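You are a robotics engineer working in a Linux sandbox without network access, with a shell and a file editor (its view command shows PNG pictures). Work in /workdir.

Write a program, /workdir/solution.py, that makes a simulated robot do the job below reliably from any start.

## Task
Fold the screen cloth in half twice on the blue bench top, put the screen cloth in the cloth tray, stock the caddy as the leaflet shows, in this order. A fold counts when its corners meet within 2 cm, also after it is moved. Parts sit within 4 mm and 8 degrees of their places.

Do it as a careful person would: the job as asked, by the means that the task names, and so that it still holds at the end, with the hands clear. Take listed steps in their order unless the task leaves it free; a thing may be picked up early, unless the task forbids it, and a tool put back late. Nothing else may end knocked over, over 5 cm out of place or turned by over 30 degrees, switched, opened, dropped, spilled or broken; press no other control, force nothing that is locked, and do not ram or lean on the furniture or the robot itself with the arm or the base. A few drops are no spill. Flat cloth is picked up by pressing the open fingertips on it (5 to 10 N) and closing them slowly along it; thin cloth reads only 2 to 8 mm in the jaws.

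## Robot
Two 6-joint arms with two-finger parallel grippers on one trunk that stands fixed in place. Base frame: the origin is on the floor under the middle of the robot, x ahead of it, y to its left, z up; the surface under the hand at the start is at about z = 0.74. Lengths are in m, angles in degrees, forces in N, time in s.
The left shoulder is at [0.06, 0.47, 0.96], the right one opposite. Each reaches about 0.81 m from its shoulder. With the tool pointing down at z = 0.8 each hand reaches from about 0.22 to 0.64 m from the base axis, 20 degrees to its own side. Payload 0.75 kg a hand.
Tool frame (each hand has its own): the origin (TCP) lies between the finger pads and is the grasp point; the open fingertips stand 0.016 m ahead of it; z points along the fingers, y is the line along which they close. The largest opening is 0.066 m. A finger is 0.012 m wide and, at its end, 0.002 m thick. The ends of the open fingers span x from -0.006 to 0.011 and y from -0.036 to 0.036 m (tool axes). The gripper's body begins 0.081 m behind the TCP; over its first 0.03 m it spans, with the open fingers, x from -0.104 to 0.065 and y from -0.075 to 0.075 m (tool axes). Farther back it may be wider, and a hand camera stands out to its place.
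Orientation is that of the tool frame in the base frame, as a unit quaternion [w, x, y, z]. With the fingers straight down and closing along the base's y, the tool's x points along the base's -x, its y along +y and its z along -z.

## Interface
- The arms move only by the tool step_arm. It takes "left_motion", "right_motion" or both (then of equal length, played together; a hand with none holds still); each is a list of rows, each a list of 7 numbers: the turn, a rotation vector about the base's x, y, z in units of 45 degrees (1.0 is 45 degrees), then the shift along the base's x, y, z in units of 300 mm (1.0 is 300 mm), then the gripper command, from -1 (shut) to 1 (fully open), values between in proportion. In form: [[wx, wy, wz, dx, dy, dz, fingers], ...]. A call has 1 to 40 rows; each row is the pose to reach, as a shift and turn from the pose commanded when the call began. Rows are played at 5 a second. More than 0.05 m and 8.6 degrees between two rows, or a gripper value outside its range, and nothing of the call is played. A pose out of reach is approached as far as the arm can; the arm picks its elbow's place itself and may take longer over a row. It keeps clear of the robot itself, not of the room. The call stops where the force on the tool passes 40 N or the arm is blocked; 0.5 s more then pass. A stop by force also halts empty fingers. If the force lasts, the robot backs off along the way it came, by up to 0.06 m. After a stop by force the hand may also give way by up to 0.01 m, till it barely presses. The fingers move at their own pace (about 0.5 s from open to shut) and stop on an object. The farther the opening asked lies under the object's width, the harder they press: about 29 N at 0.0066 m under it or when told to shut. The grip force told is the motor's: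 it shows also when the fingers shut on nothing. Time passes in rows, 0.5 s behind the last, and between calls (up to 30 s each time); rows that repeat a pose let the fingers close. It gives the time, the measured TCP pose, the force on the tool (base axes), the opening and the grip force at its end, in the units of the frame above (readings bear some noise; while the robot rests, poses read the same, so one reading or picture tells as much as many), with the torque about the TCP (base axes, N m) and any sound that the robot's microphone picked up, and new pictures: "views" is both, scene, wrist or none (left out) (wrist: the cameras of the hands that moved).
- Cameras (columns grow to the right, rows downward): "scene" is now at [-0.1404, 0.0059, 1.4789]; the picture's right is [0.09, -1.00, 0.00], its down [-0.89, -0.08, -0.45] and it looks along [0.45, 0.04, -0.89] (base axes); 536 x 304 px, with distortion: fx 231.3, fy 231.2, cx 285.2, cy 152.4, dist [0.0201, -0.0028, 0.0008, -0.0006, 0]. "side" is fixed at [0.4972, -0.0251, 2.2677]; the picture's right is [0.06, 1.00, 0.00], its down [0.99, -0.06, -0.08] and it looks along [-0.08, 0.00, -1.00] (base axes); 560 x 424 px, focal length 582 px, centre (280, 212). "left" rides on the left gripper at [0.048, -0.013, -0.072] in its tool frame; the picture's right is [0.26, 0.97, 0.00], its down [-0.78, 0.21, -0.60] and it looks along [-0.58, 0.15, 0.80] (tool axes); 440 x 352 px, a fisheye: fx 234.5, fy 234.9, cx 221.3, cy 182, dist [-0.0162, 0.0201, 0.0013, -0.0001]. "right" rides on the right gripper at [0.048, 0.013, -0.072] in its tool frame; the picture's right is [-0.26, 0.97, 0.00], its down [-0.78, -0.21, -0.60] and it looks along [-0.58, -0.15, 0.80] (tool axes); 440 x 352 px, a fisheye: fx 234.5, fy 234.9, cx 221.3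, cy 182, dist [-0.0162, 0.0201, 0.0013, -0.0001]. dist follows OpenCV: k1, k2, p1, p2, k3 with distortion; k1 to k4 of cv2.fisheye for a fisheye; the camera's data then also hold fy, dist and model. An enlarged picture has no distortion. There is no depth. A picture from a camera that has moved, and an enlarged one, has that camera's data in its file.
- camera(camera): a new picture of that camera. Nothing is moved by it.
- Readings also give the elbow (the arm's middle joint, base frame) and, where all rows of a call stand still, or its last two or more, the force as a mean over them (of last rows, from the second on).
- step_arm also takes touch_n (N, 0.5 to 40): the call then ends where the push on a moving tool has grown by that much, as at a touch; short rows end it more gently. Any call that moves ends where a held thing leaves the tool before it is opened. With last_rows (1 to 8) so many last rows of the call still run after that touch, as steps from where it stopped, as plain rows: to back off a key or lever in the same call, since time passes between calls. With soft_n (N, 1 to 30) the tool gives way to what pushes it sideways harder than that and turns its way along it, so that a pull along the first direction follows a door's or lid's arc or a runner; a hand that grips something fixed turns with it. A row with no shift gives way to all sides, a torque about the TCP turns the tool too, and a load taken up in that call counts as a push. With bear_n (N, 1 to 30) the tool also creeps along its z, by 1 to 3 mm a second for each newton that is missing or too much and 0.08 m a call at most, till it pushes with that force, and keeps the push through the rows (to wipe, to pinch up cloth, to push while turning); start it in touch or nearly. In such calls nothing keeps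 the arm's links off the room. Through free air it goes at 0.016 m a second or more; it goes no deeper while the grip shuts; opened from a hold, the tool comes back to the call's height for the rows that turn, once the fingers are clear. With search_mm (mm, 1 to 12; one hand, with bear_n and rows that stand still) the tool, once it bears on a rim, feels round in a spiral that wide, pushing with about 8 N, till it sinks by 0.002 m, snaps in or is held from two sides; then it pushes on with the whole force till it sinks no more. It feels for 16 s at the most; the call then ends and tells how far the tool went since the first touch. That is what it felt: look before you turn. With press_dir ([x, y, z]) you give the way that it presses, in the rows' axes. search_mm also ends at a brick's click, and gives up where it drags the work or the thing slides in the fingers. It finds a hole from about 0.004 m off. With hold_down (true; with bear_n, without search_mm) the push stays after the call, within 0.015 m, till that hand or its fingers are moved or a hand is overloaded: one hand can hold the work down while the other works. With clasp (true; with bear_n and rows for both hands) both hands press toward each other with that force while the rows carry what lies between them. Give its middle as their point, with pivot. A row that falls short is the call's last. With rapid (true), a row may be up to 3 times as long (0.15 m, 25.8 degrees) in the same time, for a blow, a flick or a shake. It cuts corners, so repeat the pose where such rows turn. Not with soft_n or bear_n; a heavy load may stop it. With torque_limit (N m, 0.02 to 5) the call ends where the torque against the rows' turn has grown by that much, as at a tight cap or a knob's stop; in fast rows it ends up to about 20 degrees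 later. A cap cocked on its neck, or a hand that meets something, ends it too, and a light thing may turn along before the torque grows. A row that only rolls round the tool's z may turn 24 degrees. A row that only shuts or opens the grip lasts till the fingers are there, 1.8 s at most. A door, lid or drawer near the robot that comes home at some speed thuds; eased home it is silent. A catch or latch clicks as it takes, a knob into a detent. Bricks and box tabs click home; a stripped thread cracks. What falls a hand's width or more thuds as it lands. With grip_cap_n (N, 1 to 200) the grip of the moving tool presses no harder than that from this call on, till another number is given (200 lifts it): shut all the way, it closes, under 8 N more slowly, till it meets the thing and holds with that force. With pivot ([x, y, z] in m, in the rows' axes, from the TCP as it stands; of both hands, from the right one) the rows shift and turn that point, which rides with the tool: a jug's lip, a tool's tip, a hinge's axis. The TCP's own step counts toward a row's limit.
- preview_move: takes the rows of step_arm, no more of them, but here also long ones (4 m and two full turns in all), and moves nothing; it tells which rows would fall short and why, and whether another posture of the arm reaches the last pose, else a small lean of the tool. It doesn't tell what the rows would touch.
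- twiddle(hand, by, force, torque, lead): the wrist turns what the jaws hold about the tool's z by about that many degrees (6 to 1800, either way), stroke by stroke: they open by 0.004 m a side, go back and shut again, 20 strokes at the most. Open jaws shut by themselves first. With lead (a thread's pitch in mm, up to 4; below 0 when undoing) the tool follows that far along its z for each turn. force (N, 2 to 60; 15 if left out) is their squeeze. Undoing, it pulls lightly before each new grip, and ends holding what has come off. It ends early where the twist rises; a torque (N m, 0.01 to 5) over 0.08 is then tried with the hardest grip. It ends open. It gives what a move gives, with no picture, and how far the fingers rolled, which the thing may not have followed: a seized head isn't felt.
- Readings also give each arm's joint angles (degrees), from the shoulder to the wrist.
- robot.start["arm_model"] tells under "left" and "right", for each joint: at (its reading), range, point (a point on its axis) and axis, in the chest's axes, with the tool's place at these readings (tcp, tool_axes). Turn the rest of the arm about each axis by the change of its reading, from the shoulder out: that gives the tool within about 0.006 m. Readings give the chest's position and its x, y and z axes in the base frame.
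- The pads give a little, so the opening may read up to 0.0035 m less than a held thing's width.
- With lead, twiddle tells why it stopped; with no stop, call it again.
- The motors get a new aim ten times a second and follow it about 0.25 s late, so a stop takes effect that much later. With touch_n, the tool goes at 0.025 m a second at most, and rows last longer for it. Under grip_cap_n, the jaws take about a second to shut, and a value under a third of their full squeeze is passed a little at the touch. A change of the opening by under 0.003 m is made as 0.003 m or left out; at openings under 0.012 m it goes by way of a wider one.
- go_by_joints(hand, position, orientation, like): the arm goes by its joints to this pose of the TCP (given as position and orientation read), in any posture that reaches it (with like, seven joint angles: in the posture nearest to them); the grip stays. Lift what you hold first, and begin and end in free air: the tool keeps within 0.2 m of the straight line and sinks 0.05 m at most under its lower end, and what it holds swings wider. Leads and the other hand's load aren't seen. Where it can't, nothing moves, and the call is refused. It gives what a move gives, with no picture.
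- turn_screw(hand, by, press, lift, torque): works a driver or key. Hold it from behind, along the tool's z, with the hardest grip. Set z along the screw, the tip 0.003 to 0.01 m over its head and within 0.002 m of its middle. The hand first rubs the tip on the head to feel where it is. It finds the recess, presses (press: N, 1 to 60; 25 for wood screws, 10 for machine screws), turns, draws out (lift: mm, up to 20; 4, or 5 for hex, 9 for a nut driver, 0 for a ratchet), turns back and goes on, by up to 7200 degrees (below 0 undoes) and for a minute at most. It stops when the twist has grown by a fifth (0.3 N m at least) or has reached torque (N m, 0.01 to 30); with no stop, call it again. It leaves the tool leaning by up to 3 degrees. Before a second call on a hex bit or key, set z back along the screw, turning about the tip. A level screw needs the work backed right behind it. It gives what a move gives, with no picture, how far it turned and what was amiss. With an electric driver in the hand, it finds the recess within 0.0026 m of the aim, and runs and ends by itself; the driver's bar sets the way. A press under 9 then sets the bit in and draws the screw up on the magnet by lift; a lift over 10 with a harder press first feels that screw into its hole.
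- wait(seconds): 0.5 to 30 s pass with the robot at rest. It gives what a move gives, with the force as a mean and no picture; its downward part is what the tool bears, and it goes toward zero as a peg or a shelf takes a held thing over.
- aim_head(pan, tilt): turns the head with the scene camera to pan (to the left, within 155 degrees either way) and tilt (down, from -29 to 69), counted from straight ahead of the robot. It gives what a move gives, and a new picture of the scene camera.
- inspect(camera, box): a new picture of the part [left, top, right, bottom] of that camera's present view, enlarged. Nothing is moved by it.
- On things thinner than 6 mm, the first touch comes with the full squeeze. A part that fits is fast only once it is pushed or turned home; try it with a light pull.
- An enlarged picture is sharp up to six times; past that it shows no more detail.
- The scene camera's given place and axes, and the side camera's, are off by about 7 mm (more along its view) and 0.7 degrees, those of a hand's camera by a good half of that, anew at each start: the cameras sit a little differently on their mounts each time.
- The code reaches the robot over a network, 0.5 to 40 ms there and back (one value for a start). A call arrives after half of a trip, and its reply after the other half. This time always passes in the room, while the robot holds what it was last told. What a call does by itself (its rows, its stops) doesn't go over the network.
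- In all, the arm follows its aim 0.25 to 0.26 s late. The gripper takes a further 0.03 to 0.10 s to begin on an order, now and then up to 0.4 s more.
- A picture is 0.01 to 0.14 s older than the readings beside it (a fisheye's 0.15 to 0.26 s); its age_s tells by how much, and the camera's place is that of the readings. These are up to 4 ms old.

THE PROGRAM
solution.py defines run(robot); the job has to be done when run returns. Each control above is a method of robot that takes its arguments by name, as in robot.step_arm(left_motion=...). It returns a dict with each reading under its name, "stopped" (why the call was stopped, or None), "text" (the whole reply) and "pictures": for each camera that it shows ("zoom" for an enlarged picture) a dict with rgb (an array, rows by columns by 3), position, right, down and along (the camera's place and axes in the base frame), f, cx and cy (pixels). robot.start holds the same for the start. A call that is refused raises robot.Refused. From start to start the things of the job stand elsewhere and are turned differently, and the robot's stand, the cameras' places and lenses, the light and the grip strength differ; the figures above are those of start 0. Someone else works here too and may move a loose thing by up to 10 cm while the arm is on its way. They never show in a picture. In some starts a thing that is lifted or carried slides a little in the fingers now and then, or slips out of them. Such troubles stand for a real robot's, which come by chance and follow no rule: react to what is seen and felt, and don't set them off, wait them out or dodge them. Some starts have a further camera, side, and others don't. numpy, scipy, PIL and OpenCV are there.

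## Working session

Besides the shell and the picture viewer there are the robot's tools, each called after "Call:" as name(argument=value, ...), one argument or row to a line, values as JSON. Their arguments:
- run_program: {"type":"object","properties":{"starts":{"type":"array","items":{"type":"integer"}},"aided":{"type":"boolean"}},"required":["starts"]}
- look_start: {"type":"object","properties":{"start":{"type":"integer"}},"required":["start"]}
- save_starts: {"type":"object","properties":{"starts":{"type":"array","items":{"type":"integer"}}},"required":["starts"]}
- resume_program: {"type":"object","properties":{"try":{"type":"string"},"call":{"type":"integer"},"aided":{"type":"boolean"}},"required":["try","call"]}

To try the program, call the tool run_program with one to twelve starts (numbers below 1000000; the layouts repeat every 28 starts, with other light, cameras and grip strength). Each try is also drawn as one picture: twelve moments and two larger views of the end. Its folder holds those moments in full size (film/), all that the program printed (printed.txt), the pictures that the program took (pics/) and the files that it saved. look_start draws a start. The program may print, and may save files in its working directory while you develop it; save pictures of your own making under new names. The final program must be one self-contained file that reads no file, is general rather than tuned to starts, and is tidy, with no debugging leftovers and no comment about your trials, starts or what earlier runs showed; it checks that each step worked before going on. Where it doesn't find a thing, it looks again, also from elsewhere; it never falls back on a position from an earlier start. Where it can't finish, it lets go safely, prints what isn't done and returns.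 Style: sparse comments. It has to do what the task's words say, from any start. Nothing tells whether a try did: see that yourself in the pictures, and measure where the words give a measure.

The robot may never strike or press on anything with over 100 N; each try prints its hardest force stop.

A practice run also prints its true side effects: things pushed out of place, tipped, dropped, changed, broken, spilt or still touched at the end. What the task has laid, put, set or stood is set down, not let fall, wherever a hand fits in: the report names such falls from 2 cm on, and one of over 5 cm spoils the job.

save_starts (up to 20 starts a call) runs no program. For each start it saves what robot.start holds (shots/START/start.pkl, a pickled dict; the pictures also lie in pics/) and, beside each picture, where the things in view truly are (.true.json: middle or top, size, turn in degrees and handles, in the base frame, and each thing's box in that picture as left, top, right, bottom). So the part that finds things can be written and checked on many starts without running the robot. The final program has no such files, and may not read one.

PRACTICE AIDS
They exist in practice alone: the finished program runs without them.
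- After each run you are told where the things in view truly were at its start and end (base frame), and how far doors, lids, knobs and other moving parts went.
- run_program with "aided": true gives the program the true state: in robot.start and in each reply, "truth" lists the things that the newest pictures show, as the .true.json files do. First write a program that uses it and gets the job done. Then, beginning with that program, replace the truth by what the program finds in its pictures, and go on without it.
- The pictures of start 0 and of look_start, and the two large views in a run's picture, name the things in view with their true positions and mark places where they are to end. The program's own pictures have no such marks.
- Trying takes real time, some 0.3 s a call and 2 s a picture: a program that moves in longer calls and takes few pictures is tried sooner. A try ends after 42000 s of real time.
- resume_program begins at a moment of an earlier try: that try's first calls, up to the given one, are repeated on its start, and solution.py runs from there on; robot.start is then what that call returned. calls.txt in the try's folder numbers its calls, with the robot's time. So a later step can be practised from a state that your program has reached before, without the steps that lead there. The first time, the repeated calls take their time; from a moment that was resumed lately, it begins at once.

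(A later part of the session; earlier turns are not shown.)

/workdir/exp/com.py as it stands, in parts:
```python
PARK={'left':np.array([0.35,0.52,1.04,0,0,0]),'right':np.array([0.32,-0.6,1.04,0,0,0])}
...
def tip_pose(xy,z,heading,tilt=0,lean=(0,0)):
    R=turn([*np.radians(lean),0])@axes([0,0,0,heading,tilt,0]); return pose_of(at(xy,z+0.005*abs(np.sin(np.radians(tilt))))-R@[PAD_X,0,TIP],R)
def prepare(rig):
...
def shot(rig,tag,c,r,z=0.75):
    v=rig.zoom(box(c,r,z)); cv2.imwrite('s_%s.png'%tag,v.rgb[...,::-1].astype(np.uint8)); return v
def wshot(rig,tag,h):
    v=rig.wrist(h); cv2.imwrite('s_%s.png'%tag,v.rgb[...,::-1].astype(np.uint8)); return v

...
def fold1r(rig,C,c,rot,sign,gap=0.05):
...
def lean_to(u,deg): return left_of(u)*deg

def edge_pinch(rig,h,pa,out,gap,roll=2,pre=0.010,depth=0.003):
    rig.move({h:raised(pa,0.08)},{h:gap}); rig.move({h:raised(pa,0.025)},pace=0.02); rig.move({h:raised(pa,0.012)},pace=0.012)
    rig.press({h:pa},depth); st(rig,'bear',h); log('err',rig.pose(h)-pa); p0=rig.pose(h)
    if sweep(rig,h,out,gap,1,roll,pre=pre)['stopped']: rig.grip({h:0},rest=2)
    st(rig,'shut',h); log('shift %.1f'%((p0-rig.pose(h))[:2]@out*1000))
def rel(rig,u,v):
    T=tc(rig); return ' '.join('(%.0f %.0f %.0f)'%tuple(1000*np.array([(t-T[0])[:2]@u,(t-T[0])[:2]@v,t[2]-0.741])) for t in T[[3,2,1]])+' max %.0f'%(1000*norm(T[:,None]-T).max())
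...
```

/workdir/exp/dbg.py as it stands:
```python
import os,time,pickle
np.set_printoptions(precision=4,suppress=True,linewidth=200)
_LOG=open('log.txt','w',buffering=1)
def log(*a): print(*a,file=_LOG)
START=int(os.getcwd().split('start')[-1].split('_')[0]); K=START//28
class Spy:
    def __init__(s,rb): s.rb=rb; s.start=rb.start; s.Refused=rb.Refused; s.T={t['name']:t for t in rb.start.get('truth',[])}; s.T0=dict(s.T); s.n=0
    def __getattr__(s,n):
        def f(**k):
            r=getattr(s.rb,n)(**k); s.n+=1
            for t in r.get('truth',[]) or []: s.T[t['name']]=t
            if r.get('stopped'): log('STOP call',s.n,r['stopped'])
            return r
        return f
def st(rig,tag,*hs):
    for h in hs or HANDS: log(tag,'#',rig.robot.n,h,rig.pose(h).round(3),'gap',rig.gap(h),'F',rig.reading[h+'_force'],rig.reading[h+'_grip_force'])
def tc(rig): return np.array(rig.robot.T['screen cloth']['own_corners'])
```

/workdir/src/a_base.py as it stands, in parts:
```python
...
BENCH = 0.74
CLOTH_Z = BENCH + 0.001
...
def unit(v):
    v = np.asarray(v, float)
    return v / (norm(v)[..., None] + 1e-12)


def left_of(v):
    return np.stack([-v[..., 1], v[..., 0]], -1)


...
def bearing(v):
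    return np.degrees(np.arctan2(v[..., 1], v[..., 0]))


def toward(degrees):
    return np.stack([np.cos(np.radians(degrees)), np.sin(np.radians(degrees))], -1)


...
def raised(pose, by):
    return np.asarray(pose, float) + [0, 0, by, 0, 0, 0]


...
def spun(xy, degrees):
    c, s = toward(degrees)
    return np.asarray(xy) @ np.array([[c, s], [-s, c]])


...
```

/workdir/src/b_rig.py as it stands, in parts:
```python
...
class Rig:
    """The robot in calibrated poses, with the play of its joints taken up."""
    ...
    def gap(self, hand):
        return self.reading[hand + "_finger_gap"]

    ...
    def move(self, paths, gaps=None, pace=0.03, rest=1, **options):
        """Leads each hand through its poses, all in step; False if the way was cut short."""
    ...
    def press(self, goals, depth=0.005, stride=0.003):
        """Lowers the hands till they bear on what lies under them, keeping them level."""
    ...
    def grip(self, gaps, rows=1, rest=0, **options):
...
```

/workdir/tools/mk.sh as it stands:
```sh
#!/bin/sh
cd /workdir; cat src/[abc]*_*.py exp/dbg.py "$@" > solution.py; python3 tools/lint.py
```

View /workdir/v/m.png

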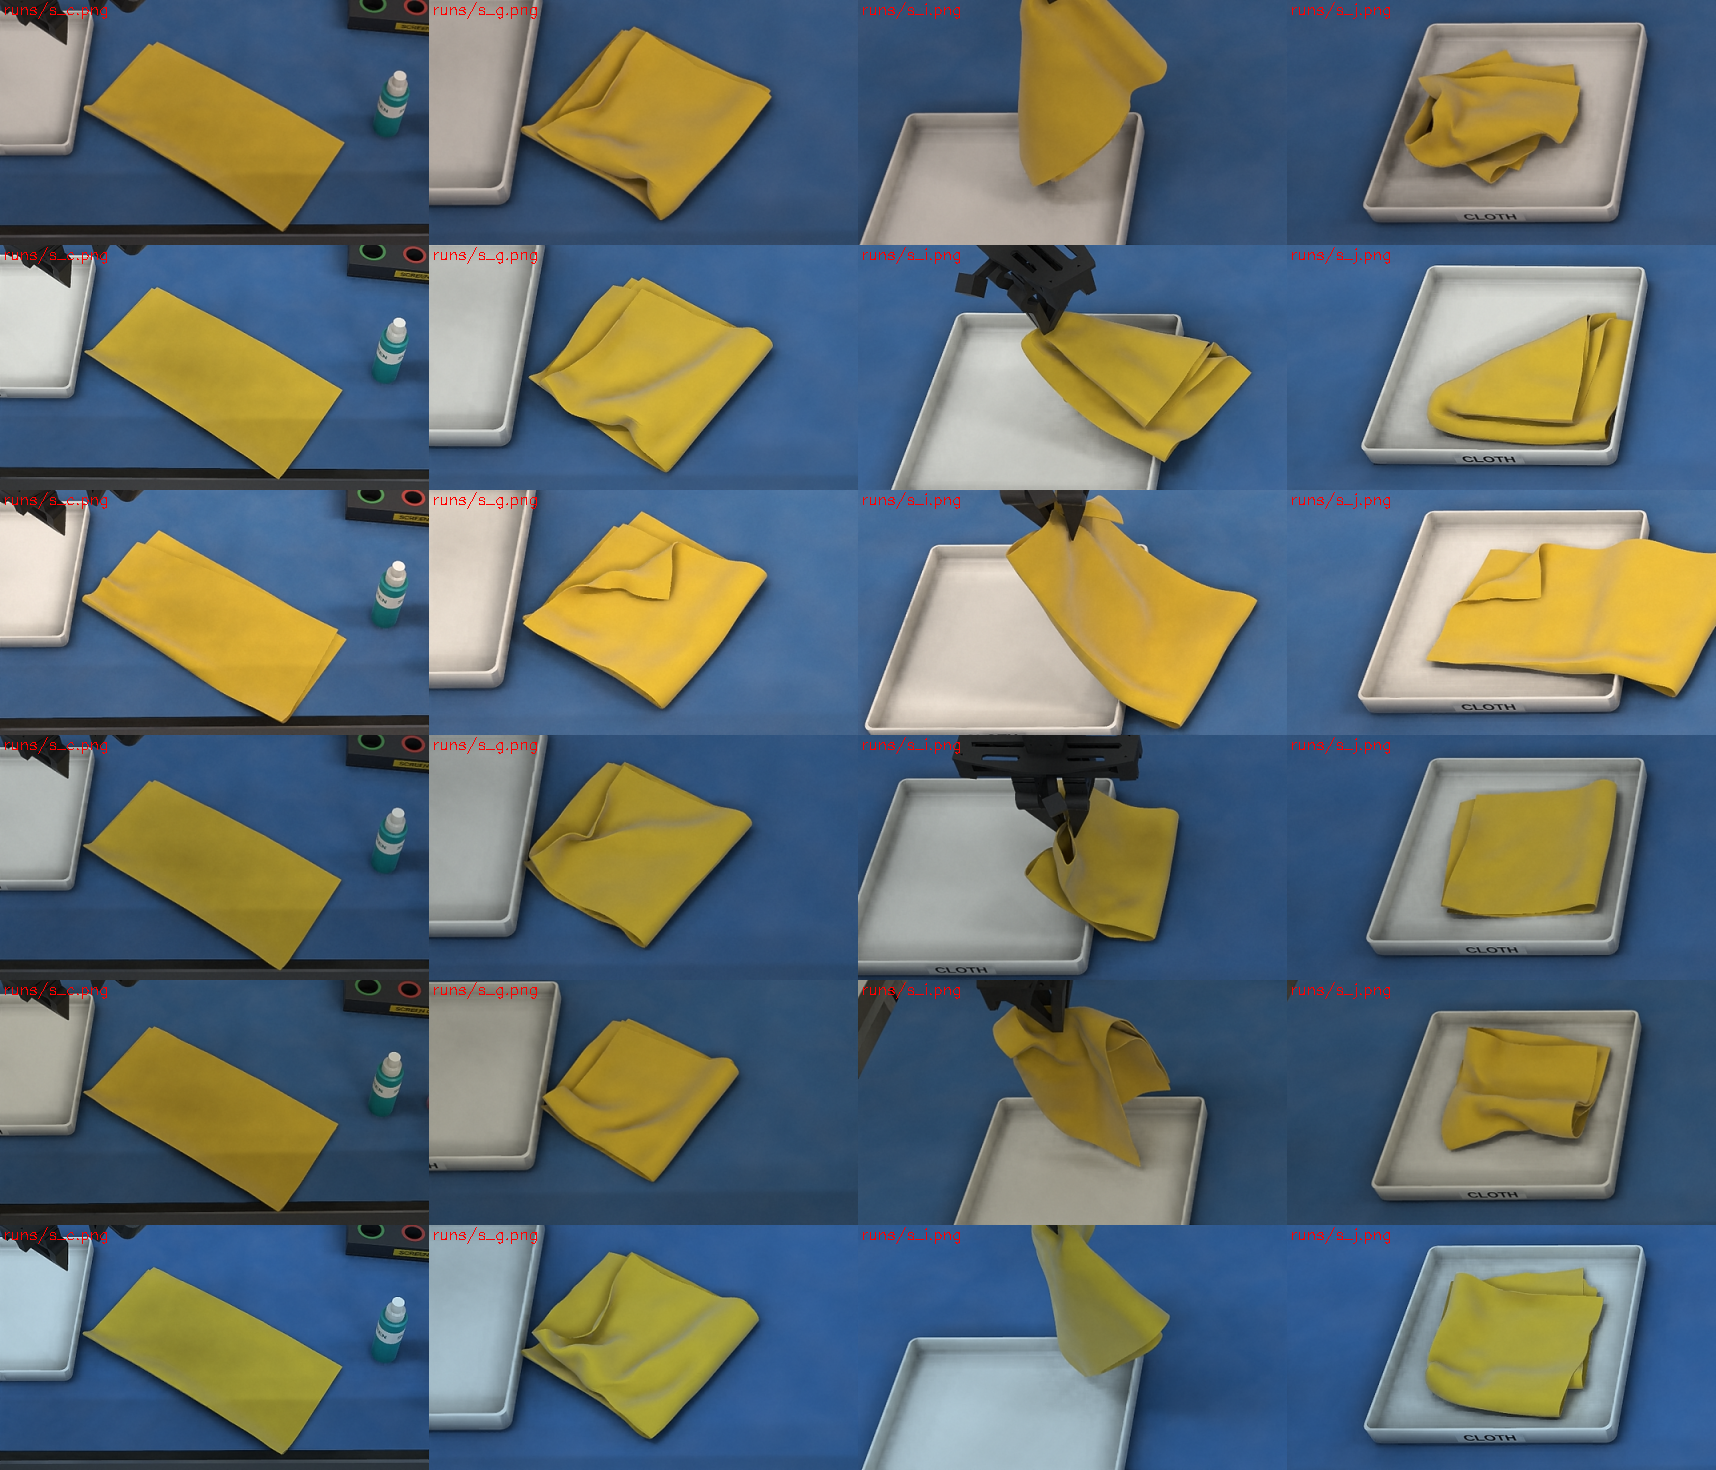

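```bash
cd /workdir; cat > exp/e15.py <<'EOF'
def release(rig,h,pose,s1,z0,lean,mode,base):
    sl=np.sin(np.radians(lean)); cl=np.cos(np.radians(lean))
    if mode=='std':
        rig.move({h:[pose(s1+0.006,base+z0+0.008,lean)]},{h:0.03},pace=0.003,grip_cap_n=200)
        rig.move({h:[pose(s1+0.03,base+0.04,lean),pose(s1+0.06,base+0.09,lean)]},pace=0.008)
    if mode=='front':
        rig.move({h:[pose(s1-0.014*cl,base+z0+0.014*sl,lean)]},{h:0.03},pace=0.02,grip_cap_n=200)
        rig.move({h:[pose(s1+0.05,base+z0+0.014*sl,lean),pose(s1+0.07,base+0.09,lean)]},pace=0.008)
    if mode=='fwd':
        rig.move({h:[pose(s1+0.015,base+z0+0.015*sl,lean)]},{h:0.03},pace=0.02,grip_cap_n=200)
        rig.move({h:[pose(s1+0.06,base+z0+0.015*sl,lean),pose(s1+0.07,base+0.09,lean)]},pace=0.008)
    if mode=='drop':
        rig.grip({h:0.066},rest=3,grip_cap_n=200)
        rig.move({h:[pose(s1+0.04,base+z0+0.01,lean),pose(s1+0.06,base+0.12,lean)]},pace=0.012)
    if mode=='pin':
        rig.press({h:pose(s1,base+0.004,lean)},0.003); z=rig.pose(h)[2]-pose(s1,0,lean)[2]
        rig.move({h:[pose(s1+0.015,z+0.012*sl,lean)]},{h:0.03},pace=0.02,grip_cap_n=200)
        rig.move({h:[pose(s1+0.03,z+0.02,lean),pose(s1+0.06,z+0.03,lean),pose(s1+0.07,base+0.09,lean)]},pace=0.008)
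    if mode=='iron':
        rig.move({h:[pose(s1+0.015,base+z0+0.015*sl,lean)]},{h:0.03},pace=0.02,grip_cap_n=200)
        rig.move({h:[pose(s1+0.02,base+0.007,0),pose(s1+0.075,base+0.007,0),pose(s1+0.08,base+0.09,0)]},pace=0.008)
    if mode=='up':
        rig.grip({h:0.03},rows=4,rest=2,grip_cap_n=200); rig.move({h:raised(rig.pose(h),0.1)},pace=0.015)
def fold2(rig,D,d,gap=0.064,inset=0.07,lean=25,pre=0.010,peak=0.105,z0=0.018,mode='std',roll=2.0,far=0.002):
    h='left'; Q=tc(rig)[:,:2]+D; A,B=(Q[0]+Q[3])/2,(Q[1]+Q[2])/2; u=unit(A-B); v=left_of(u)*np.sign(left_of(u)@d)
    end=B+v*inset+u*min((Q[1]-B)@u,(Q[2]-B)@u); hd=bearing(-v); tilt=20
    U=lambda tag:log(tag,((tc(rig)[:,:2]+D-end)@u*1000).round(),((tc(rig)[:,:2]+D-end)@v*1000).round())
    pose=lambda s,z,ln:tip_pose(end+u*s,z,hd,tilt,lean_to(u,ln)); U('u0'); r0=rel(rig,u,v)
    edge_pinch(rig,h,pose(gap/2-0.006,CLOTH_Z+0.003,-roll),-u,gap,pre=pre); wshot(rig,'b',h); U('u1')
    s0=(rig.pose(h)[:2]-end)@u; mid=0.15
    rig.move({h:[pose(s0+0.01,BENCH+0.035,0),pose(s0+0.045,BENCH+0.075,lean*0.2),pose(mid,BENCH+peak,lean*0.5)]},pace=0.015); g=rig.gap(h); shot(rig,'d',end+u*0.2,0.13,0.76); U('u2')
    Q=tc(rig)[:,:2]+D; s1=((Q[0]+Q[3])/2-end)@u-s0+far
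    rig.move({h:[pose(s1-0.05,BENCH+0.075,lean*0.8),pose(s1-0.015,BENCH+0.017+z0,lean),pose(s1,BENCH+z0,lean)]},pace=0.012); st(rig,'end',h); shot(rig,'e',end+u*0.22,0.11); U('u3')
    release(rig,h,pose,s1,z0,lean,mode,BENCH)
    rig.move({h:rig.pose(h)+[0,0.1,0.15,0,0,0]})
    shot(rig,'g',end+u*0.22,0.11); U('u4'); print('fold2',g,rel(rig,u,v)); return u,v
def carry(rig,D,u,v,top=0.075,pre=0.010,lean=0,mode='up',z0=0.016,roll=4,inset=0.07,gap=0.064):
    h='left'; Q=tc(rig)[:,:2]+D; O=Q.mean(0); tray=np.array(rig.robot.T['cloth tray inside']['top'][:2])+D; FL=0.745
    g2=np.array([0,1.]); ins=gap-0.006; g=u; E=O+v*inset+u*max((Q-O)@u); off=-90
    a0,a1=bearing(g),bearing(g2)
    edge_pinch(rig,h,tip_pose(E+g*(0.006-gap/2),CLOTH_Z+0.003,a0+off,0,lean_to(g,roll)),g,gap,4,pre=pre)
    start=E-g*ins; goal=tray+g2*(0.08-ins)+np.array([0.075-inset,0]); wshot(rig,'h',h); P=lambda xy,z,a,ln=0:tip_pose(xy,z,a+off,0,lean_to(toward(a),ln))
    rig.move({h:[P(start+g*0.01,BENCH+0.04,a0),P(start+(goal-start)*0.2,BENCH+top,a0+(a1-a0)*0.4),P(goal-g2*0.1,BENCH+top,a1,lean)]},pace=0.012); gp=rig.gap(h); shot(rig,'i',goal-g2*0.12,0.13,0.78)
    rig.move({h:[P(goal-g2*0.03,FL+0.04,a1,lean),P(goal,FL+z0,a1,lean)]},pace=0.012)
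    release(rig,h,lambda s,z,ln:P(goal+g2*s,z,a1,ln),0,z0,lean,mode,FL)
    rig.move({h:[PARK[h]+[0,0.1,0,0,0,0]]})
    shot(rig,'j',tray,0.13); u2,v2=(spun(w,a1-a0) for w in(u,v)); print('tray',gp,rel(rig,u2,v2))
def run(robot):
    rig=Rig(Spy(robot))
    F=[dict(mode='front'),dict(mode='fwd',lean=45),dict(mode='drop',z0=0.045),dict(mode='fwd',lean=5,z0=0.012),dict(mode='pin',lean=15),dict(mode='iron'),
       dict(inset=0.05),dict(inset=0.09),dict(gap=0.055),dict(pre=-0.003),dict(pre=0.028),dict(roll=1.0,pre=0.018)][K%12]
    T=[dict(),dict(pre=0.022),dict(top=0.055),dict(top=0.11),dict(lean=15,mode='std'),dict(pre=0.0)][K%6]
    scene,C=prepare(rig); D=(C-tc(rig)[:,:2]).mean(0); c=np.array([0.39,0.01])
    d=fold1r(rig,C+unit(C[3]-C[0])*0.002,c,-40,-1)
    u,v=fold2(rig,D,d,**F)
    carry(rig,D,u,v,**T)
EOF
sed -i '/^def fold2/,$d' exp/com.py; tools/mk.sh exp/com.py exp/e15.py
```

```text
(no output)
```

Call:
run_program(
  starts=[22,50,78,106,134,162,190,218,246,274,302,330],
  aided=true,
)

```text
start 22: the program ran to its end; ended at 99 s after 56 calls; force stops 1, the hardest at 40 N; side effects: none; picture: runs/020_start22/film.png
truly, at the start (base frame, m): screen cloth middle [0.412, 0.011, 0.741], its own corners [[0.261, 0.159, 0.741], [0.263, -0.139, 0.741], [0.562, -0.132, 0.742], [0.558, 0.157, 0.741]], 99% lying open; blue bench top top [0.585, -0.025, 0.74], turned -90.0 degrees; cloth tray inside top [0.435, 0.31, 0.744], turned -90.0 degrees; cleaning caddy middle [0.577, -0.285, 0.754], turned -97.0 degrees; solvent bottle middle [0.511, -0.472, 0.793], turned 170.0 degrees; screen spray middle [0.366, -0.189, 0.794], turned -3.0 degrees; finger cot tube middle [0.316, -0.332, 0.775], turned 171.0 degrees; air blower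 middle [0.382, -0.337, 0.794], turned 148.0 degrees; swab tube middle [0.463, -0.348, 0.783], turned 85.0 degrees; lens brush middle [0.312, -0.475, 0.78], turned 7.0 degrees; inspection torch middle [0.297, -0.263, 0.782], turned -175.0 degrees; sticker tub middle [0.367, -0.267, 0.769], turned 161.0 degrees; cloth tray middle [0.435, 0.31, 0.752], turned -90.0 degrees
truly, at the end (base frame, m): screen cloth middle [0.446, 0.307, 0.75], its own corners [[0.5, 0.383, 0.745], [0.493, 0.377, 0.756], [0.503, 0.387, 0.745], [0.487, 0.397, 0.745]], 26% lying open; blue bench top top [0.585, -0.025, 0.74], turned -90.0 degrees; cloth tray inside top [0.435, 0.31, 0.744], turned -90.0 degrees; cleaning caddy middle [0.577, -0.285, 0.754], turned -97.0 degrees; solvent bottle middle [0.511, -0.472, 0.793], turned 170.0 degrees; screen spray middle [0.366, -0.189, 0.794], turned -3.0 degrees; finger cot tube middle [0.316, -0.332, 0.775], turned 171.0 degrees; air blower middle [0.382, -0.337, 0.794], turned 148.0 degrees; swab tube middle [0.463, -0.348, 0.783], turned 85.0 degrees; lens brush middle [0.312, -0.475, 0.78], turned 7.0 degrees; inspection torch middle [0.297, -0.263, 0.782], turned -175.0 degrees; sticker tub middle [0.367, -0.267, 0.769], turned 161.0 degrees; cloth tray middle [0.435, 0.31, 0.752], turned -90.0 degrees
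fold1 03:[  6. -21.   0.] 12:[-21.  -1.  -
fold2 0.0034 (13 17 0) (5 10 2) (1 33 12) max 35
tray 0.0042 (14 13 4) (4 -3 4) (-6 7 15) max 24

start 50: the program ran to its end; ended at 102 s after 61 calls; force stops 0; side effects: none; picture: runs/020_start50/film.png
truly, at the start (base frame, m): screen cloth middle [0.412, 0.011, 0.741], its own corners [[0.261, 0.159, 0.741], [0.263, -0.139, 0.741], [0.562, -0.132, 0.742], [0.558, 0.157, 0.741]], 99% lying open; blue bench top top [0.585, -0.025, 0.74], turned -90.0 degrees; cloth tray inside top [0.435, 0.31, 0.744], turned -90.0 degrees; cleaning caddy middle [0.577, -0.285, 0.754], turned -97.0 degrees; solvent bottle middle [0.511, -0.472, 0.793], turned 170.0 degrees; screen spray middle [0.366, -0.189, 0.794], turned -3.0 degrees; finger cot tube middle [0.316, -0.332, 0.775], turned 171.0 degrees; air blower middle [0.382, -0.337, 0.794], turned 148.0 degrees; swab tube middle [0.463, -0.348, 0.783], turned 85.0 degrees; lens brush middle [0.312, -0.475, 0.78], turned 7.0 degrees; inspection torch middle [0.297, -0.263, 0.782], turned -175.0 degrees; sticker tub middle [0.367, -0.267, 0.769], turned 161.0 degrees; cloth tray middle [0.435, 0.31, 0.752], turned -90.0 degrees; leaflet middle [0.811, -0.232, 0.873], turned -87.0 degrees
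truly, at the end (base frame, m): screen cloth middle [0.439, 0.305, 0.749], its own corners [[0.515, 0.373, 0.745], [0.528, 0.353, 0.75], [0.491, 0.377, 0.751], [0.492, 0.377, 0.745]], 28% lying open; blue bench top top [0.585, -0.025, 0.74], turned -90.0 degrees; cloth tray inside top [0.435, 0.31, 0.744], turned -90.0 degrees; cleaning caddy middle [0.577, -0.285, 0.754], turned -97.0 degrees; solvent bottle middle [0.511, -0.472, 0.793], turned 170.0 degrees; screen spray middle [0.366, -0.189, 0.794], turned -3.0 degrees; finger cot tube middle [0.316, -0.332, 0.775], turned 171.0 degrees; air blower middle [0.382, -0.337, 0.794], turned 148.0 degrees; swab tube middle [0.463, -0.348, 0.783], turned 85.0 degrees; lens brush middle [0.312, -0.475, 0.78], turned 7.0 degrees; inspection torch middle [0.297, -0.263, 0.782], turned -175.0 degrees; sticker tub middle [0.367, -0.267, 0.769], turned 161.0 degrees; cloth tray middle [0.435, 0.31, 0.752], turned -90.0 degrees
fold1 03:[ 21. -14.  -2.] 12:[ 25. -13.  -
fold2 0.0032 (-8 24 2) (-2 34 3) (-22 4 5) max 37
tray 0.004 (4 23 4) (4 24 10) (-20 -13 9) max 44

start 78: the program ran to its end; ended at 102 s after 64 calls; force stops 0; side effects: none; picture: runs/020_start78/film.png
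truly, at the start (base frame, m): screen cloth middle [0.412, 0.011, 0.741], its own corners [[0.261, 0.159, 0.741], [0.263, -0.139, 0.741], [0.562, -0.132, 0.742], [0.558, 0.157, 0.741]], 99% lying open; blue bench top top [0.585, -0.025, 0.74], turned -90.0 degrees; cloth tray inside top [0.435, 0.31, 0.744], turned -90.0 degrees; cleaning caddy middle [0.577, -0.285, 0.754], turned -97.0 degrees; solvent bottle middle [0.511, -0.472, 0.793], turned 170.0 degrees; screen spray middle [0.366, -0.189, 0.794], turned -3.0 degrees; finger cot tube middle [0.316, -0.332, 0.775], turned 171.0 degrees; air blower middle [0.382, -0.337, 0.794], turned 148.0 degrees; swab tube middle [0.463, -0.348, 0.783], turned 85.0 degrees; lens brush middle [0.312, -0.475, 0.78], turned 7.0 degrees; inspection torch middle [0.297, -0.263, 0.782], turned -175.0 degrees; sticker tub middle [0.367, -0.267, 0.769], turned 161.0 degrees; cloth tray middle [0.435, 0.31, 0.752], turned -90.0 degrees
truly, at the end (base frame, m): screen cloth middle [0.444, 0.297, 0.751], its own corners [[0.505, 0.371, 0.745], [0.489, 0.275, 0.75], [0.51, 0.29, 0.763], [0.508, 0.372, 0.746]], 23% lying open; blue bench top top [0.585, -0.025, 0.74], turned -90.0 degrees; cloth tray inside top [0.435, 0.31, 0.744], turned -90.0 degrees; cleaning caddy middle [0.577, -0.285, 0.754], turned -97.0 degrees; solvent bottle middle [0.511, -0.472, 0.793], turned 170.0 degrees; screen spray middle [0.366, -0.189, 0.794], turned -3.0 degrees; finger cot tube middle [0.316, -0.332, 0.775], turned 171.0 degrees; air blower middle [0.382, -0.337, 0.794], turned 148.0 degrees; swab tube middle [0.463, -0.348, 0.783], turned 85.0 degrees; lens brush middle [0.312, -0.475, 0.78], turned 7.0 degrees; inspection torch middle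 [0.297, -0.263, 0.782], turned -175.0 degrees; sticker tub middle [0.367, -0.267, 0.769], turned 161.0 degrees; cloth tray middle [0.435, 0.31, 0.752], turned -90.0 degrees
fold1 03:[-3.  8.  0.] 12:[ 0.  4. -2.] 01
fold2 0.0028 (-5 -8 0) (-78 -2 13) (-89 24 5) max 92
tray 0.0049 (1 -3 5) (-81 -5 22) (-96 16 9) max 99

start 106: the program ran to its end; ended at 112 s after 71 calls; force stops 0; side effects: none; picture: runs/020_start106/film.png
truly, at the start (base frame, m): screen cloth middle [0.412, 0.011, 0.741], its own corners [[0.261, 0.159, 0.741], [0.263, -0.139, 0.741], [0.562, -0.132, 0.742], [0.558, 0.157, 0.741]], 99% lying open; blue bench top top [0.585, -0.025, 0.74], turned -90.0 degrees; cloth tray inside top [0.435, 0.31, 0.744], turned -90.0 degrees; cleaning caddy middle [0.577, -0.285, 0.754], turned -97.0 degrees; solvent bottle middle [0.511, -0.472, 0.793], turned 170.0 degrees; screen spray middle [0.366, -0.189, 0.794], turned -3.0 degrees; finger cot tube middle [0.316, -0.332, 0.775], turned 171.0 degrees; air blower middle [0.382, -0.336, 0.794], turned 148.0 degrees; swab tube middle [0.463, -0.348, 0.783], turned 85.0 degrees; lens brush middle [0.313, -0.475, 0.78], turned 7.0 degrees; inspection torch middle [0.297, -0.263, 0.782], turned -175.0 degrees; sticker tub middle [0.367, -0.267, 0.769], turned 161.0 degrees; cloth tray middle [0.435, 0.31, 0.752], turned -90.0 degrees
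truly, at the end (base frame, m): screen cloth middle [0.437, 0.302, 0.749], its own corners [[0.499, 0.377, 0.745], [0.491, 0.371, 0.753], [0.489, 0.383, 0.746], [0.509, 0.376, 0.745]], 27% lying open; blue bench top top [0.585, -0.025, 0.74], turned -90.0 degrees; cloth tray inside top [0.435, 0.31, 0.744], turned -90.0 degrees; cleaning caddy middle [0.577, -0.285, 0.754], turned -97.0 degrees; solvent bottle middle [0.511, -0.472, 0.793], turned 170.0 degrees; screen spray middle [0.366, -0.189, 0.794], turned -3.0 degrees; finger cot tube middle [0.316, -0.332, 0.775], turned 171.0 degrees; air blower middle [0.382, -0.336, 0.794], turned 148.0 degrees; swab tube middle [0.463, -0.348, 0.783], turned 85.0 degrees; lens brush middle [0.313, -0.475, 0.78], turned 7.0 degrees; inspection torch middle [0.297, -0.263, 0.782], turned -175.0 degrees; sticker tub middle [0.367, -0.267, 0.769], turned 161.0 degrees; cloth tray middle [0.435, 0.31, 0.752], turned -90.0 degrees
fold1 03:[-2.  9.  0.] 12:[-1.  2. -2.] 01
fold2 0.0092 (-5 -7 0) (6 11 1) (-12 17 6) max 25
tray 0.007 (-1 -10 4) (6 10 5) (-6 8 12) max 21

start 134: the program ran to its end; ended at 106 s after 66 calls; force stops 0; side effects: none; picture: runs/020_start134/film.png
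truly, at the start (base frame, m): screen cloth middle [0.412, 0.011, 0.741], its own corners [[0.261, 0.159, 0.741], [0.263, -0.139, 0.741], [0.562, -0.132, 0.742], [0.558, 0.157, 0.741]], 99% lying open; blue bench top top [0.585, -0.025, 0.74], turned -90.0 degrees; cloth tray inside top [0.435, 0.31, 0.744], turned -90.0 degrees; cleaning caddy middle [0.577, -0.285, 0.754], turned -97.0 degrees; solvent bottle middle [0.511, -0.472, 0.793], turned 170.0 degrees; screen spray middle [0.366, -0.189, 0.794], turned -3.0 degrees; finger cot tube middle [0.316, -0.332, 0.775], turned 171.0 degrees; air blower middle [0.382, -0.336, 0.794], turned 148.0 degrees; swab tube middle [0.463, -0.348, 0.783], turned 85.0 degrees; lens brush middle [0.313, -0.475, 0.78], turned 7.0 degrees; inspection torch middle [0.297, -0.263, 0.782], turned -175.0 degrees; sticker tub middle [0.367, -0.267, 0.769], turned 161.0 degrees; cloth tray middle [0.435, 0.31, 0.752], turned -90.0 degrees
truly, at the end (base frame, m): screen cloth middle [0.456, 0.3, 0.752], its own corners [[0.522, 0.365, 0.745], [0.434, 0.28, 0.752], [0.522, 0.307, 0.761], [0.528, 0.37, 0.745]], 24% lying open; blue bench top top [0.585, -0.025, 0.74], turned -90.0 degrees; cloth tray inside top [0.435, 0.31, 0.744], turned -90.0 degrees; cleaning caddy middle [0.577, -0.285, 0.754], turned -97.0 degrees; solvent bottle middle [0.511, -0.472, 0.793], turned 170.0 degrees; screen spray middle [0.366, -0.189, 0.794], turned -3.0 degrees; finger cot tube middle [0.316, -0.332, 0.775], turned 171.0 degrees; air blower middle [0.382, -0.336, 0.794], turned 148.0 degrees; swab tube middle [0.463, -0.348, 0.783], turned 85.0 degrees; lens brush middle [0.313, -0.475, 0.78], turned 7.0 degrees; inspection torch middle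 [0.297, -0.263, 0.782], turned -175.0 degrees; sticker tub middle [0.367, -0.267, 0.769], turned 161.0 degrees; cloth tray middle [0.435, 0.31, 0.752], turned -90.0 degrees
fold1 03:[-2.  5.  0.] 12:[-2.  1.  0.] 01
fold2 0.0023 (-2 -5 0) (-71 11 14) (-94 90 7) max 133
tray 0.0074 (5 -6 4) (-58 -0 20) (-85 88 11) max 130

start 162: the program ran to its end; ended at 108 s after 65 calls; force stops 0; side effects: none; picture: runs/020_start162/film.png
truly, at the start (base frame, m): screen cloth middle [0.412, 0.011, 0.741], its own corners [[0.261, 0.159, 0.741], [0.263, -0.139, 0.741], [0.562, -0.132, 0.742], [0.558, 0.157, 0.741]], 99% lying open; blue bench top top [0.585, -0.025, 0.74], turned -90.0 degrees; cloth tray inside top [0.435, 0.31, 0.744], turned -90.0 degrees; cleaning caddy middle [0.577, -0.285, 0.754], turned -97.0 degrees; solvent bottle middle [0.511, -0.472, 0.793], turned 170.0 degrees; screen spray middle [0.366, -0.189, 0.794], turned -3.0 degrees; finger cot tube middle [0.316, -0.332, 0.775], turned 171.0 degrees; air blower middle [0.382, -0.337, 0.794], turned 148.0 degrees; swab tube middle [0.463, -0.348, 0.783], turned 85.0 degrees; lens brush middle [0.312, -0.475, 0.78], turned 7.0 degrees; inspection torch middle [0.297, -0.263, 0.782], turned -175.0 degrees; sticker tub middle [0.367, -0.267, 0.769], turned 161.0 degrees; cloth tray middle [0.435, 0.31, 0.752], turned -90.0 degrees
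truly, at the end (base frame, m): screen cloth middle [0.436, 0.296, 0.749], its own corners [[0.506, 0.343, 0.745], [0.508, 0.376, 0.746], [0.5, 0.382, 0.745], [0.508, 0.345, 0.747]], 28% lying open; blue bench top top [0.585, -0.025, 0.74], turned -90.0 degrees; cloth tray inside top [0.435, 0.31, 0.744], turned -90.0 degrees; cleaning caddy middle [0.577, -0.285, 0.754], turned -97.0 degrees; solvent bottle middle [0.511, -0.472, 0.793], turned 170.0 degrees; screen spray middle [0.366, -0.189, 0.794], turned -3.0 degrees; finger cot tube middle [0.316, -0.332, 0.775], turned 171.0 degrees; air blower middle [0.382, -0.337, 0.794], turned 148.0 degrees; swab tube middle [0.463, -0.348, 0.783], turned 85.0 degrees; lens brush middle [0.312, -0.475, 0.78], turned 7.0 degrees; inspection torch middle [0.297, -0.263, 0.782], turned -175.0 degrees; sticker tub middle [0.367, -0.267, 0.769], turned 161.0 degrees; cloth tray middle [0.435, 0.31, 0.752], turned -90.0 degrees
fold1 03:[-3.  7.  0.] 12:[ 0.  1. -2.] 01
fold2 0.0032 (-6 -7 0) (22 7 0) (8 -2 8) max 32
tray 0.005 (2 -2 6) (39 6 4) (33 -2 5) max 39

start 190: the program ran to its end; ended at 98 s after 57 calls; force stops 0; side effects: none; picture: runs/020_start190/film.png
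truly, at the start (base frame, m): screen cloth middle [0.412, 0.011, 0.741], its own corners [[0.261, 0.159, 0.741], [0.263, -0.139, 0.741], [0.562, -0.132, 0.742], [0.558, 0.157, 0.741]], 99% lying open; blue bench top top [0.585, -0.025, 0.74], turned -90.0 degrees; cloth tray inside top [0.435, 0.31, 0.744], turned -90.0 degrees; cleaning caddy middle [0.577, -0.285, 0.754], turned -97.0 degrees; solvent bottle middle [0.511, -0.472, 0.793], turned 170.0 degrees; screen spray middle [0.366, -0.189, 0.794], turned -3.0 degrees; finger cot tube middle [0.316, -0.332, 0.775], turned 171.0 degrees; air blower middle [0.382, -0.337, 0.794], turned 148.0 degrees; swab tube middle [0.463, -0.348, 0.783], turned 85.0 degrees; lens brush middle [0.312, -0.475, 0.78], turned 7.0 degrees; inspection torch middle [0.297, -0.263, 0.782], turned -175.0 degrees; sticker tub middle [0.367, -0.267, 0.769], turned 161.0 degrees; cloth tray middle [0.435, 0.31, 0.752], turned -90.0 degrees
truly, at the end (base frame, m): screen cloth middle [0.44, 0.303, 0.75], its own corners [[0.481, 0.383, 0.745], [0.499, 0.374, 0.758], [0.487, 0.392, 0.746], [0.494, 0.379, 0.745]], 26% lying open; blue bench top top [0.585, -0.025, 0.74], turned -90.0 degrees; cloth tray inside top [0.435, 0.31, 0.744], turned -90.0 degrees; cleaning caddy middle [0.577, -0.285, 0.754], turned -97.0 degrees; solvent bottle middle [0.511, -0.472, 0.793], turned 170.0 degrees; screen spray middle [0.366, -0.189, 0.794], turned -3.0 degrees; finger cot tube middle [0.316, -0.332, 0.775], turned 171.0 degrees; air blower middle [0.382, -0.337, 0.794], turned 148.0 degrees; swab tube middle [0.463, -0.348, 0.783], turned 85.0 degrees; lens brush middle [0.312, -0.475, 0.78], turned 7.0 degrees; inspection torch middle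 [0.297, -0.263, 0.782], turned -175.0 degrees; sticker tub middle [0.367, -0.267, 0.769], turned 161.0 degrees; cloth tray middle [0.435, 0.31, 0.752], turned -90.0 degrees
fold1 03:[-3.  8.  0.] 12:[ 1.  3. -2.] 01
fold2 0.0032 (-8 -8 0) (-3 0 5) (-24 1 16) max 29
tray 0.0041 (-4 -13 4) (9 -6 5) (-9 -18 17) max 25

start 218: the program ran to its end; ended at 98 s after 59 calls; force stops 0; side effects: none; picture: runs/020_start218/film.png
truly, at the start (base frame, m): screen cloth middle [0.412, 0.011, 0.741], its own corners [[0.261, 0.159, 0.741], [0.263, -0.139, 0.741], [0.562, -0.132, 0.742], [0.558, 0.157, 0.741]], 99% lying open; blue bench top top [0.585, -0.025, 0.74], turned -90.0 degrees; cloth tray inside top [0.435, 0.31, 0.744], turned -90.0 degrees; cleaning caddy middle [0.577, -0.285, 0.754], turned -97.0 degrees; solvent bottle middle [0.511, -0.472, 0.793], turned 170.0 degrees; screen spray middle [0.366, -0.189, 0.794], turned -3.0 degrees; finger cot tube middle [0.316, -0.332, 0.775], turned 171.0 degrees; air blower middle [0.382, -0.336, 0.794], turned 148.0 degrees; swab tube middle [0.463, -0.348, 0.783], turned 85.0 degrees; lens brush middle [0.313, -0.475, 0.78], turned 7.0 degrees; inspection torch middle [0.297, -0.263, 0.782], turned -175.0 degrees; sticker tub middle [0.367, -0.267, 0.769], turned 161.0 degrees; cloth tray middle [0.435, 0.31, 0.752], turned -90.0 degrees
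truly, at the end (base frame, m): screen cloth middle [0.437, 0.309, 0.749], its own corners [[0.508, 0.373, 0.745], [0.504, 0.368, 0.757], [0.503, 0.384, 0.746], [0.508, 0.383, 0.745]], 26% lying open; blue bench top top [0.585, -0.025, 0.74], turned -90.0 degrees; cloth tray inside top [0.435, 0.31, 0.744], turned -90.0 degrees; cleaning caddy middle [0.577, -0.285, 0.754], turned -97.0 degrees; solvent bottle middle [0.511, -0.472, 0.793], turned 170.0 degrees; screen spray middle [0.366, -0.189, 0.794], turned -3.0 degrees; finger cot tube middle [0.316, -0.332, 0.775], turned 171.0 degrees; air blower middle [0.382, -0.336, 0.794], turned 148.0 degrees; swab tube middle [0.463, -0.348, 0.783], turned 85.0 degrees; lens brush middle [0.313, -0.475, 0.78], turned 7.0 degrees; inspection torch middle [0.297, -0.263, 0.782], turned -175.0 degrees; sticker tub middle [0.367, -0.267, 0.769], turned 161.0 degrees; cloth tray middle [0.435, 0.31, 0.752], turned -90.0 degrees
fold1 03:[ 1.  2. -2.] 12:[-2.  0. -3.] 01
fold2 0.0043 (-4 -0 2) (-4 6 3) (-20 11 7) max 24
tray 0.0043 (10 0 4) (11 5 5) (-5 4 16) max 20

start 246: the program ran to its end; ended at 102 s after 64 calls; force stops 0; side effects: none; picture: runs/020_start246/film.png
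truly, at the start (base frame, m): screen cloth middle [0.412, 0.011, 0.741], its own corners [[0.261, 0.159, 0.741], [0.263, -0.139, 0.741], [0.562, -0.132, 0.742], [0.558, 0.157, 0.741]], 99% lying open; blue bench top top [0.585, -0.025, 0.74], turned -90.0 degrees; cloth tray inside top [0.435, 0.31, 0.744], turned -90.0 degrees; cleaning caddy middle [0.577, -0.285, 0.754], turned -97.0 degrees; solvent bottle middle [0.511, -0.472, 0.793], turned 170.0 degrees; screen spray middle [0.366, -0.189, 0.794], turned -3.0 degrees; finger cot tube middle [0.316, -0.332, 0.775], turned 171.0 degrees; air blower middle [0.382, -0.336, 0.794], turned 148.0 degrees; swab tube middle [0.463, -0.348, 0.783], turned 85.0 degrees; lens brush middle [0.313, -0.475, 0.78], turned 7.0 degrees; inspection torch middle [0.297, -0.263, 0.782], turned -175.0 degrees; sticker tub middle [0.367, -0.267, 0.769], turned 161.0 degrees; cloth tray middle [0.435, 0.31, 0.752], turned -90.0 degrees
truly, at the end (base frame, m): screen cloth middle [0.437, 0.306, 0.749], its own corners [[0.491, 0.368, 0.745], [0.505, 0.38, 0.749], [0.503, 0.394, 0.745], [0.497, 0.37, 0.746]], 27% lying open; blue bench top top [0.585, -0.025, 0.74], turned -90.0 degrees; cloth tray inside top [0.435, 0.31, 0.744], turned -90.0 degrees; cleaning caddy middle [0.577, -0.285, 0.754], turned -97.0 degrees; solvent bottle middle [0.511, -0.472, 0.793], turned 170.0 degrees; screen spray middle [0.366, -0.189, 0.794], turned -3.0 degrees; finger cot tube middle [0.316, -0.332, 0.775], turned 171.0 degrees; air blower middle [0.382, -0.336, 0.794], turned 148.0 degrees; swab tube middle [0.463, -0.348, 0.783], turned 85.0 degrees; lens brush middle [0.313, -0.475, 0.78], turned 7.0 degrees; inspection torch middle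 [0.297, -0.263, 0.782], turned -175.0 degrees; sticker tub middle [0.367, -0.267, 0.769], turned 161.0 degrees; cloth tray middle [0.435, 0.31, 0.752], turned -90.0 degrees
fold1 03:[-2.  5. -2.] 12:[-3.  2. -2.] 01
fold2 0.0033 (-5 -5 1) (18 1 0) (0 3 8) max 24
tray 0.0042 (2 -6 5) (26 -12 4) (12 -14 8) max 29

start 274: the program ran to its end; ended at 98 s after 56 calls; force stops 0; side effects: none; picture: runs/020_start274/film.png
truly, at the start (base frame, m): screen cloth middle [0.412, 0.011, 0.741], its own corners [[0.261, 0.159, 0.741], [0.263, -0.139, 0.741], [0.562, -0.132, 0.742], [0.558, 0.157, 0.741]], 99% lying open; blue bench top top [0.585, -0.025, 0.74], turned -90.0 degrees; cloth tray inside top [0.435, 0.31, 0.744], turned -90.0 degrees; cleaning caddy middle [0.577, -0.285, 0.754], turned -97.0 degrees; solvent bottle middle [0.511, -0.472, 0.793], turned 170.0 degrees; screen spray middle [0.366, -0.189, 0.794], turned -3.0 degrees; finger cot tube middle [0.316, -0.332, 0.775], turned 171.0 degrees; air blower middle [0.382, -0.337, 0.794], turned 148.0 degrees; swab tube middle [0.463, -0.348, 0.783], turned 85.0 degrees; lens brush middle [0.312, -0.475, 0.78], turned 7.0 degrees; inspection torch middle [0.297, -0.263, 0.782], turned -175.0 degrees; sticker tub middle [0.367, -0.267, 0.769], turned 161.0 degrees; cloth tray middle [0.435, 0.31, 0.752], turned -90.0 degrees
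truly, at the end (base frame, m): screen cloth middle [0.44, 0.301, 0.749], its own corners [[0.495, 0.368, 0.745], [0.503, 0.373, 0.75], [0.505, 0.388, 0.745], [0.506, 0.368, 0.745]], 27% lying open; blue bench top top [0.585, -0.025, 0.74], turned -90.0 degrees; cloth tray inside top [0.435, 0.31, 0.744], turned -90.0 degrees; cleaning caddy middle [0.577, -0.285, 0.754], turned -97.0 degrees; solvent bottle middle [0.511, -0.472, 0.793], turned 170.0 degrees; screen spray middle [0.366, -0.189, 0.794], turned -3.0 degrees; finger cot tube middle [0.316, -0.332, 0.775], turned 171.0 degrees; air blower middle [0.382, -0.337, 0.794], turned 148.0 degrees; swab tube middle [0.463, -0.348, 0.783], turned 85.0 degrees; lens brush middle [0.312, -0.475, 0.78], turned 7.0 degrees; inspection torch middle [0.297, -0.263, 0.782], turned -175.0 degrees; sticker tub middle [0.367, -0.267, 0.769], turned 161.0 degrees; cloth tray middle [0.435, 0.31, 0.752], turned -90.0 degrees
fold1 03:[-2.  3.  0.] 12:[-6.  3.  0.] 01
fold2 0.0032 (-5 -5 0) (18 2 1) (-2 9 13) max 24
tray 0.0045 (-0 -11 4) (20 -10 4) (5 -8 9) max 22

start 302: the program ran to its end; ended at 101 s after 61 calls; force stops 0; side effects: none; picture: runs/020_start302/film.png
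truly, at the start (base frame, m): screen cloth middle [0.412, 0.011, 0.741], its own corners [[0.261, 0.159, 0.741], [0.263, -0.139, 0.741], [0.562, -0.132, 0.742], [0.558, 0.157, 0.741]], 99% lying open; blue bench top top [0.585, -0.025, 0.74], turned -90.0 degrees; cloth tray inside top [0.435, 0.31, 0.744], turned -90.0 degrees; cleaning caddy middle [0.577, -0.285, 0.754], turned -97.0 degrees; solvent bottle middle [0.511, -0.472, 0.793], turned 170.0 degrees; screen spray middle [0.366, -0.189, 0.794], turned -3.0 degrees; finger cot tube middle [0.316, -0.332, 0.775], turned 171.0 degrees; air blower middle [0.382, -0.337, 0.794], turned 148.0 degrees; swab tube middle [0.463, -0.348, 0.783], turned 85.0 degrees; lens brush middle [0.312, -0.475, 0.78], turned 7.0 degrees; inspection torch middle [0.297, -0.263, 0.782], turned -175.0 degrees; sticker tub middle [0.367, -0.267, 0.769], turned 161.0 degrees; cloth tray middle [0.435, 0.31, 0.752], turned -90.0 degrees
truly, at the end (base frame, m): screen cloth middle [0.433, 0.299, 0.75], its own corners [[0.515, 0.35, 0.745], [0.5, 0.352, 0.754], [0.513, 0.351, 0.748], [0.508, 0.365, 0.745]], 27% lying open; blue bench top top [0.585, -0.025, 0.74], turned -90.0 degrees; cloth tray inside top [0.435, 0.31, 0.744], turned -90.0 degrees; cleaning caddy middle [0.577, -0.285, 0.754], turned -97.0 degrees; solvent bottle middle [0.511, -0.472, 0.793], turned 170.0 degrees; screen spray middle [0.366, -0.189, 0.794], turned -3.0 degrees; finger cot tube middle [0.316, -0.332, 0.775], turned 171.0 degrees; air blower middle [0.382, -0.337, 0.794], turned 148.0 degrees; swab tube middle [0.463, -0.348, 0.783], turned 85.0 degrees; lens brush middle [0.312, -0.475, 0.78], turned 7.0 degrees; inspection torch middle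 [0.297, -0.263, 0.782], turned -175.0 degrees; sticker tub middle [0.367, -0.267, 0.769], turned 161.0 degrees; cloth tray middle [0.435, 0.31, 0.752], turned -90.0 degrees
fold1 03:[  6. -19.   1.] 12:[-23.   1.   
fold2 0.0032 (9 15 1) (-1 14 3) (-11 31 9) max 34
tray 0.0044 (15 7 4) (1 2 7) (2 15 13) max 18

start 330: the program ran to its end; ended at 105 s after 60 calls; force stops 1, the hardest at 40 N; side effects: none; picture: runs/020_start330/film.png
truly, at the start (base frame, m): screen cloth middle [0.412, 0.011, 0.741], its own corners [[0.261, 0.159, 0.741], [0.263, -0.139, 0.741], [0.562, -0.132, 0.742], [0.558, 0.157, 0.741]], 99% lying open; blue bench top top [0.585, -0.025, 0.74], turned -90.0 degrees; cloth tray inside top [0.435, 0.31, 0.744], turned -90.0 degrees; cleaning caddy middle [0.577, -0.285, 0.754], turned -97.0 degrees; solvent bottle middle [0.511, -0.472, 0.793], turned 170.0 degrees; screen spray middle [0.366, -0.189, 0.794], turned -3.0 degrees; finger cot tube middle [0.316, -0.332, 0.775], turned 171.0 degrees; air blower middle [0.382, -0.336, 0.794], turned 148.0 degrees; swab tube middle [0.463, -0.348, 0.783], turned 85.0 degrees; lens brush middle [0.313, -0.475, 0.78], turned 7.0 degrees; inspection torch middle [0.297, -0.263, 0.782], turned -175.0 degrees; sticker tub middle [0.367, -0.267, 0.769], turned 161.0 degrees; cloth tray middle [0.435, 0.31, 0.752], turned -90.0 degrees
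truly, at the end (base frame, m): screen cloth middle [0.441, 0.297, 0.748], its own corners [[0.512, 0.368, 0.745], [0.506, 0.363, 0.752], [0.506, 0.369, 0.748], [0.51, 0.37, 0.746]], 26% lying open; blue bench top top [0.585, -0.025, 0.74], turned -90.0 degrees; cloth tray inside top [0.435, 0.31, 0.744], turned -90.0 degrees; cleaning caddy middle [0.577, -0.285, 0.754], turned -97.0 degrees; solvent bottle middle [0.511, -0.472, 0.793], turned 170.0 degrees; screen spray middle [0.366, -0.189, 0.794], turned -3.0 degrees; finger cot tube middle [0.316, -0.332, 0.775], turned 171.0 degrees; air blower middle [0.382, -0.336, 0.794], turned 148.0 degrees; swab tube middle [0.463, -0.348, 0.783], turned 85.0 degrees; lens brush middle [0.313, -0.475, 0.78], turned 7.0 degrees; inspection torch middle [0.297, -0.263, 0.782], turned -175.0 degrees; sticker tub middle [0.367, -0.267, 0.769], turned 161.0 degrees; cloth tray middle [0.435, 0.31, 0.752], turned -90.0 degrees
fold1 03:[ 1. -3. -1.] 12:[-6.  0. -2.] 01
fold2 0.0035 (-1 2 2) (-4 8 3) (-20 12 10) max 26
tray 0.007 (2 2 5) (1 6 7) (-5 6 11) max 10
```

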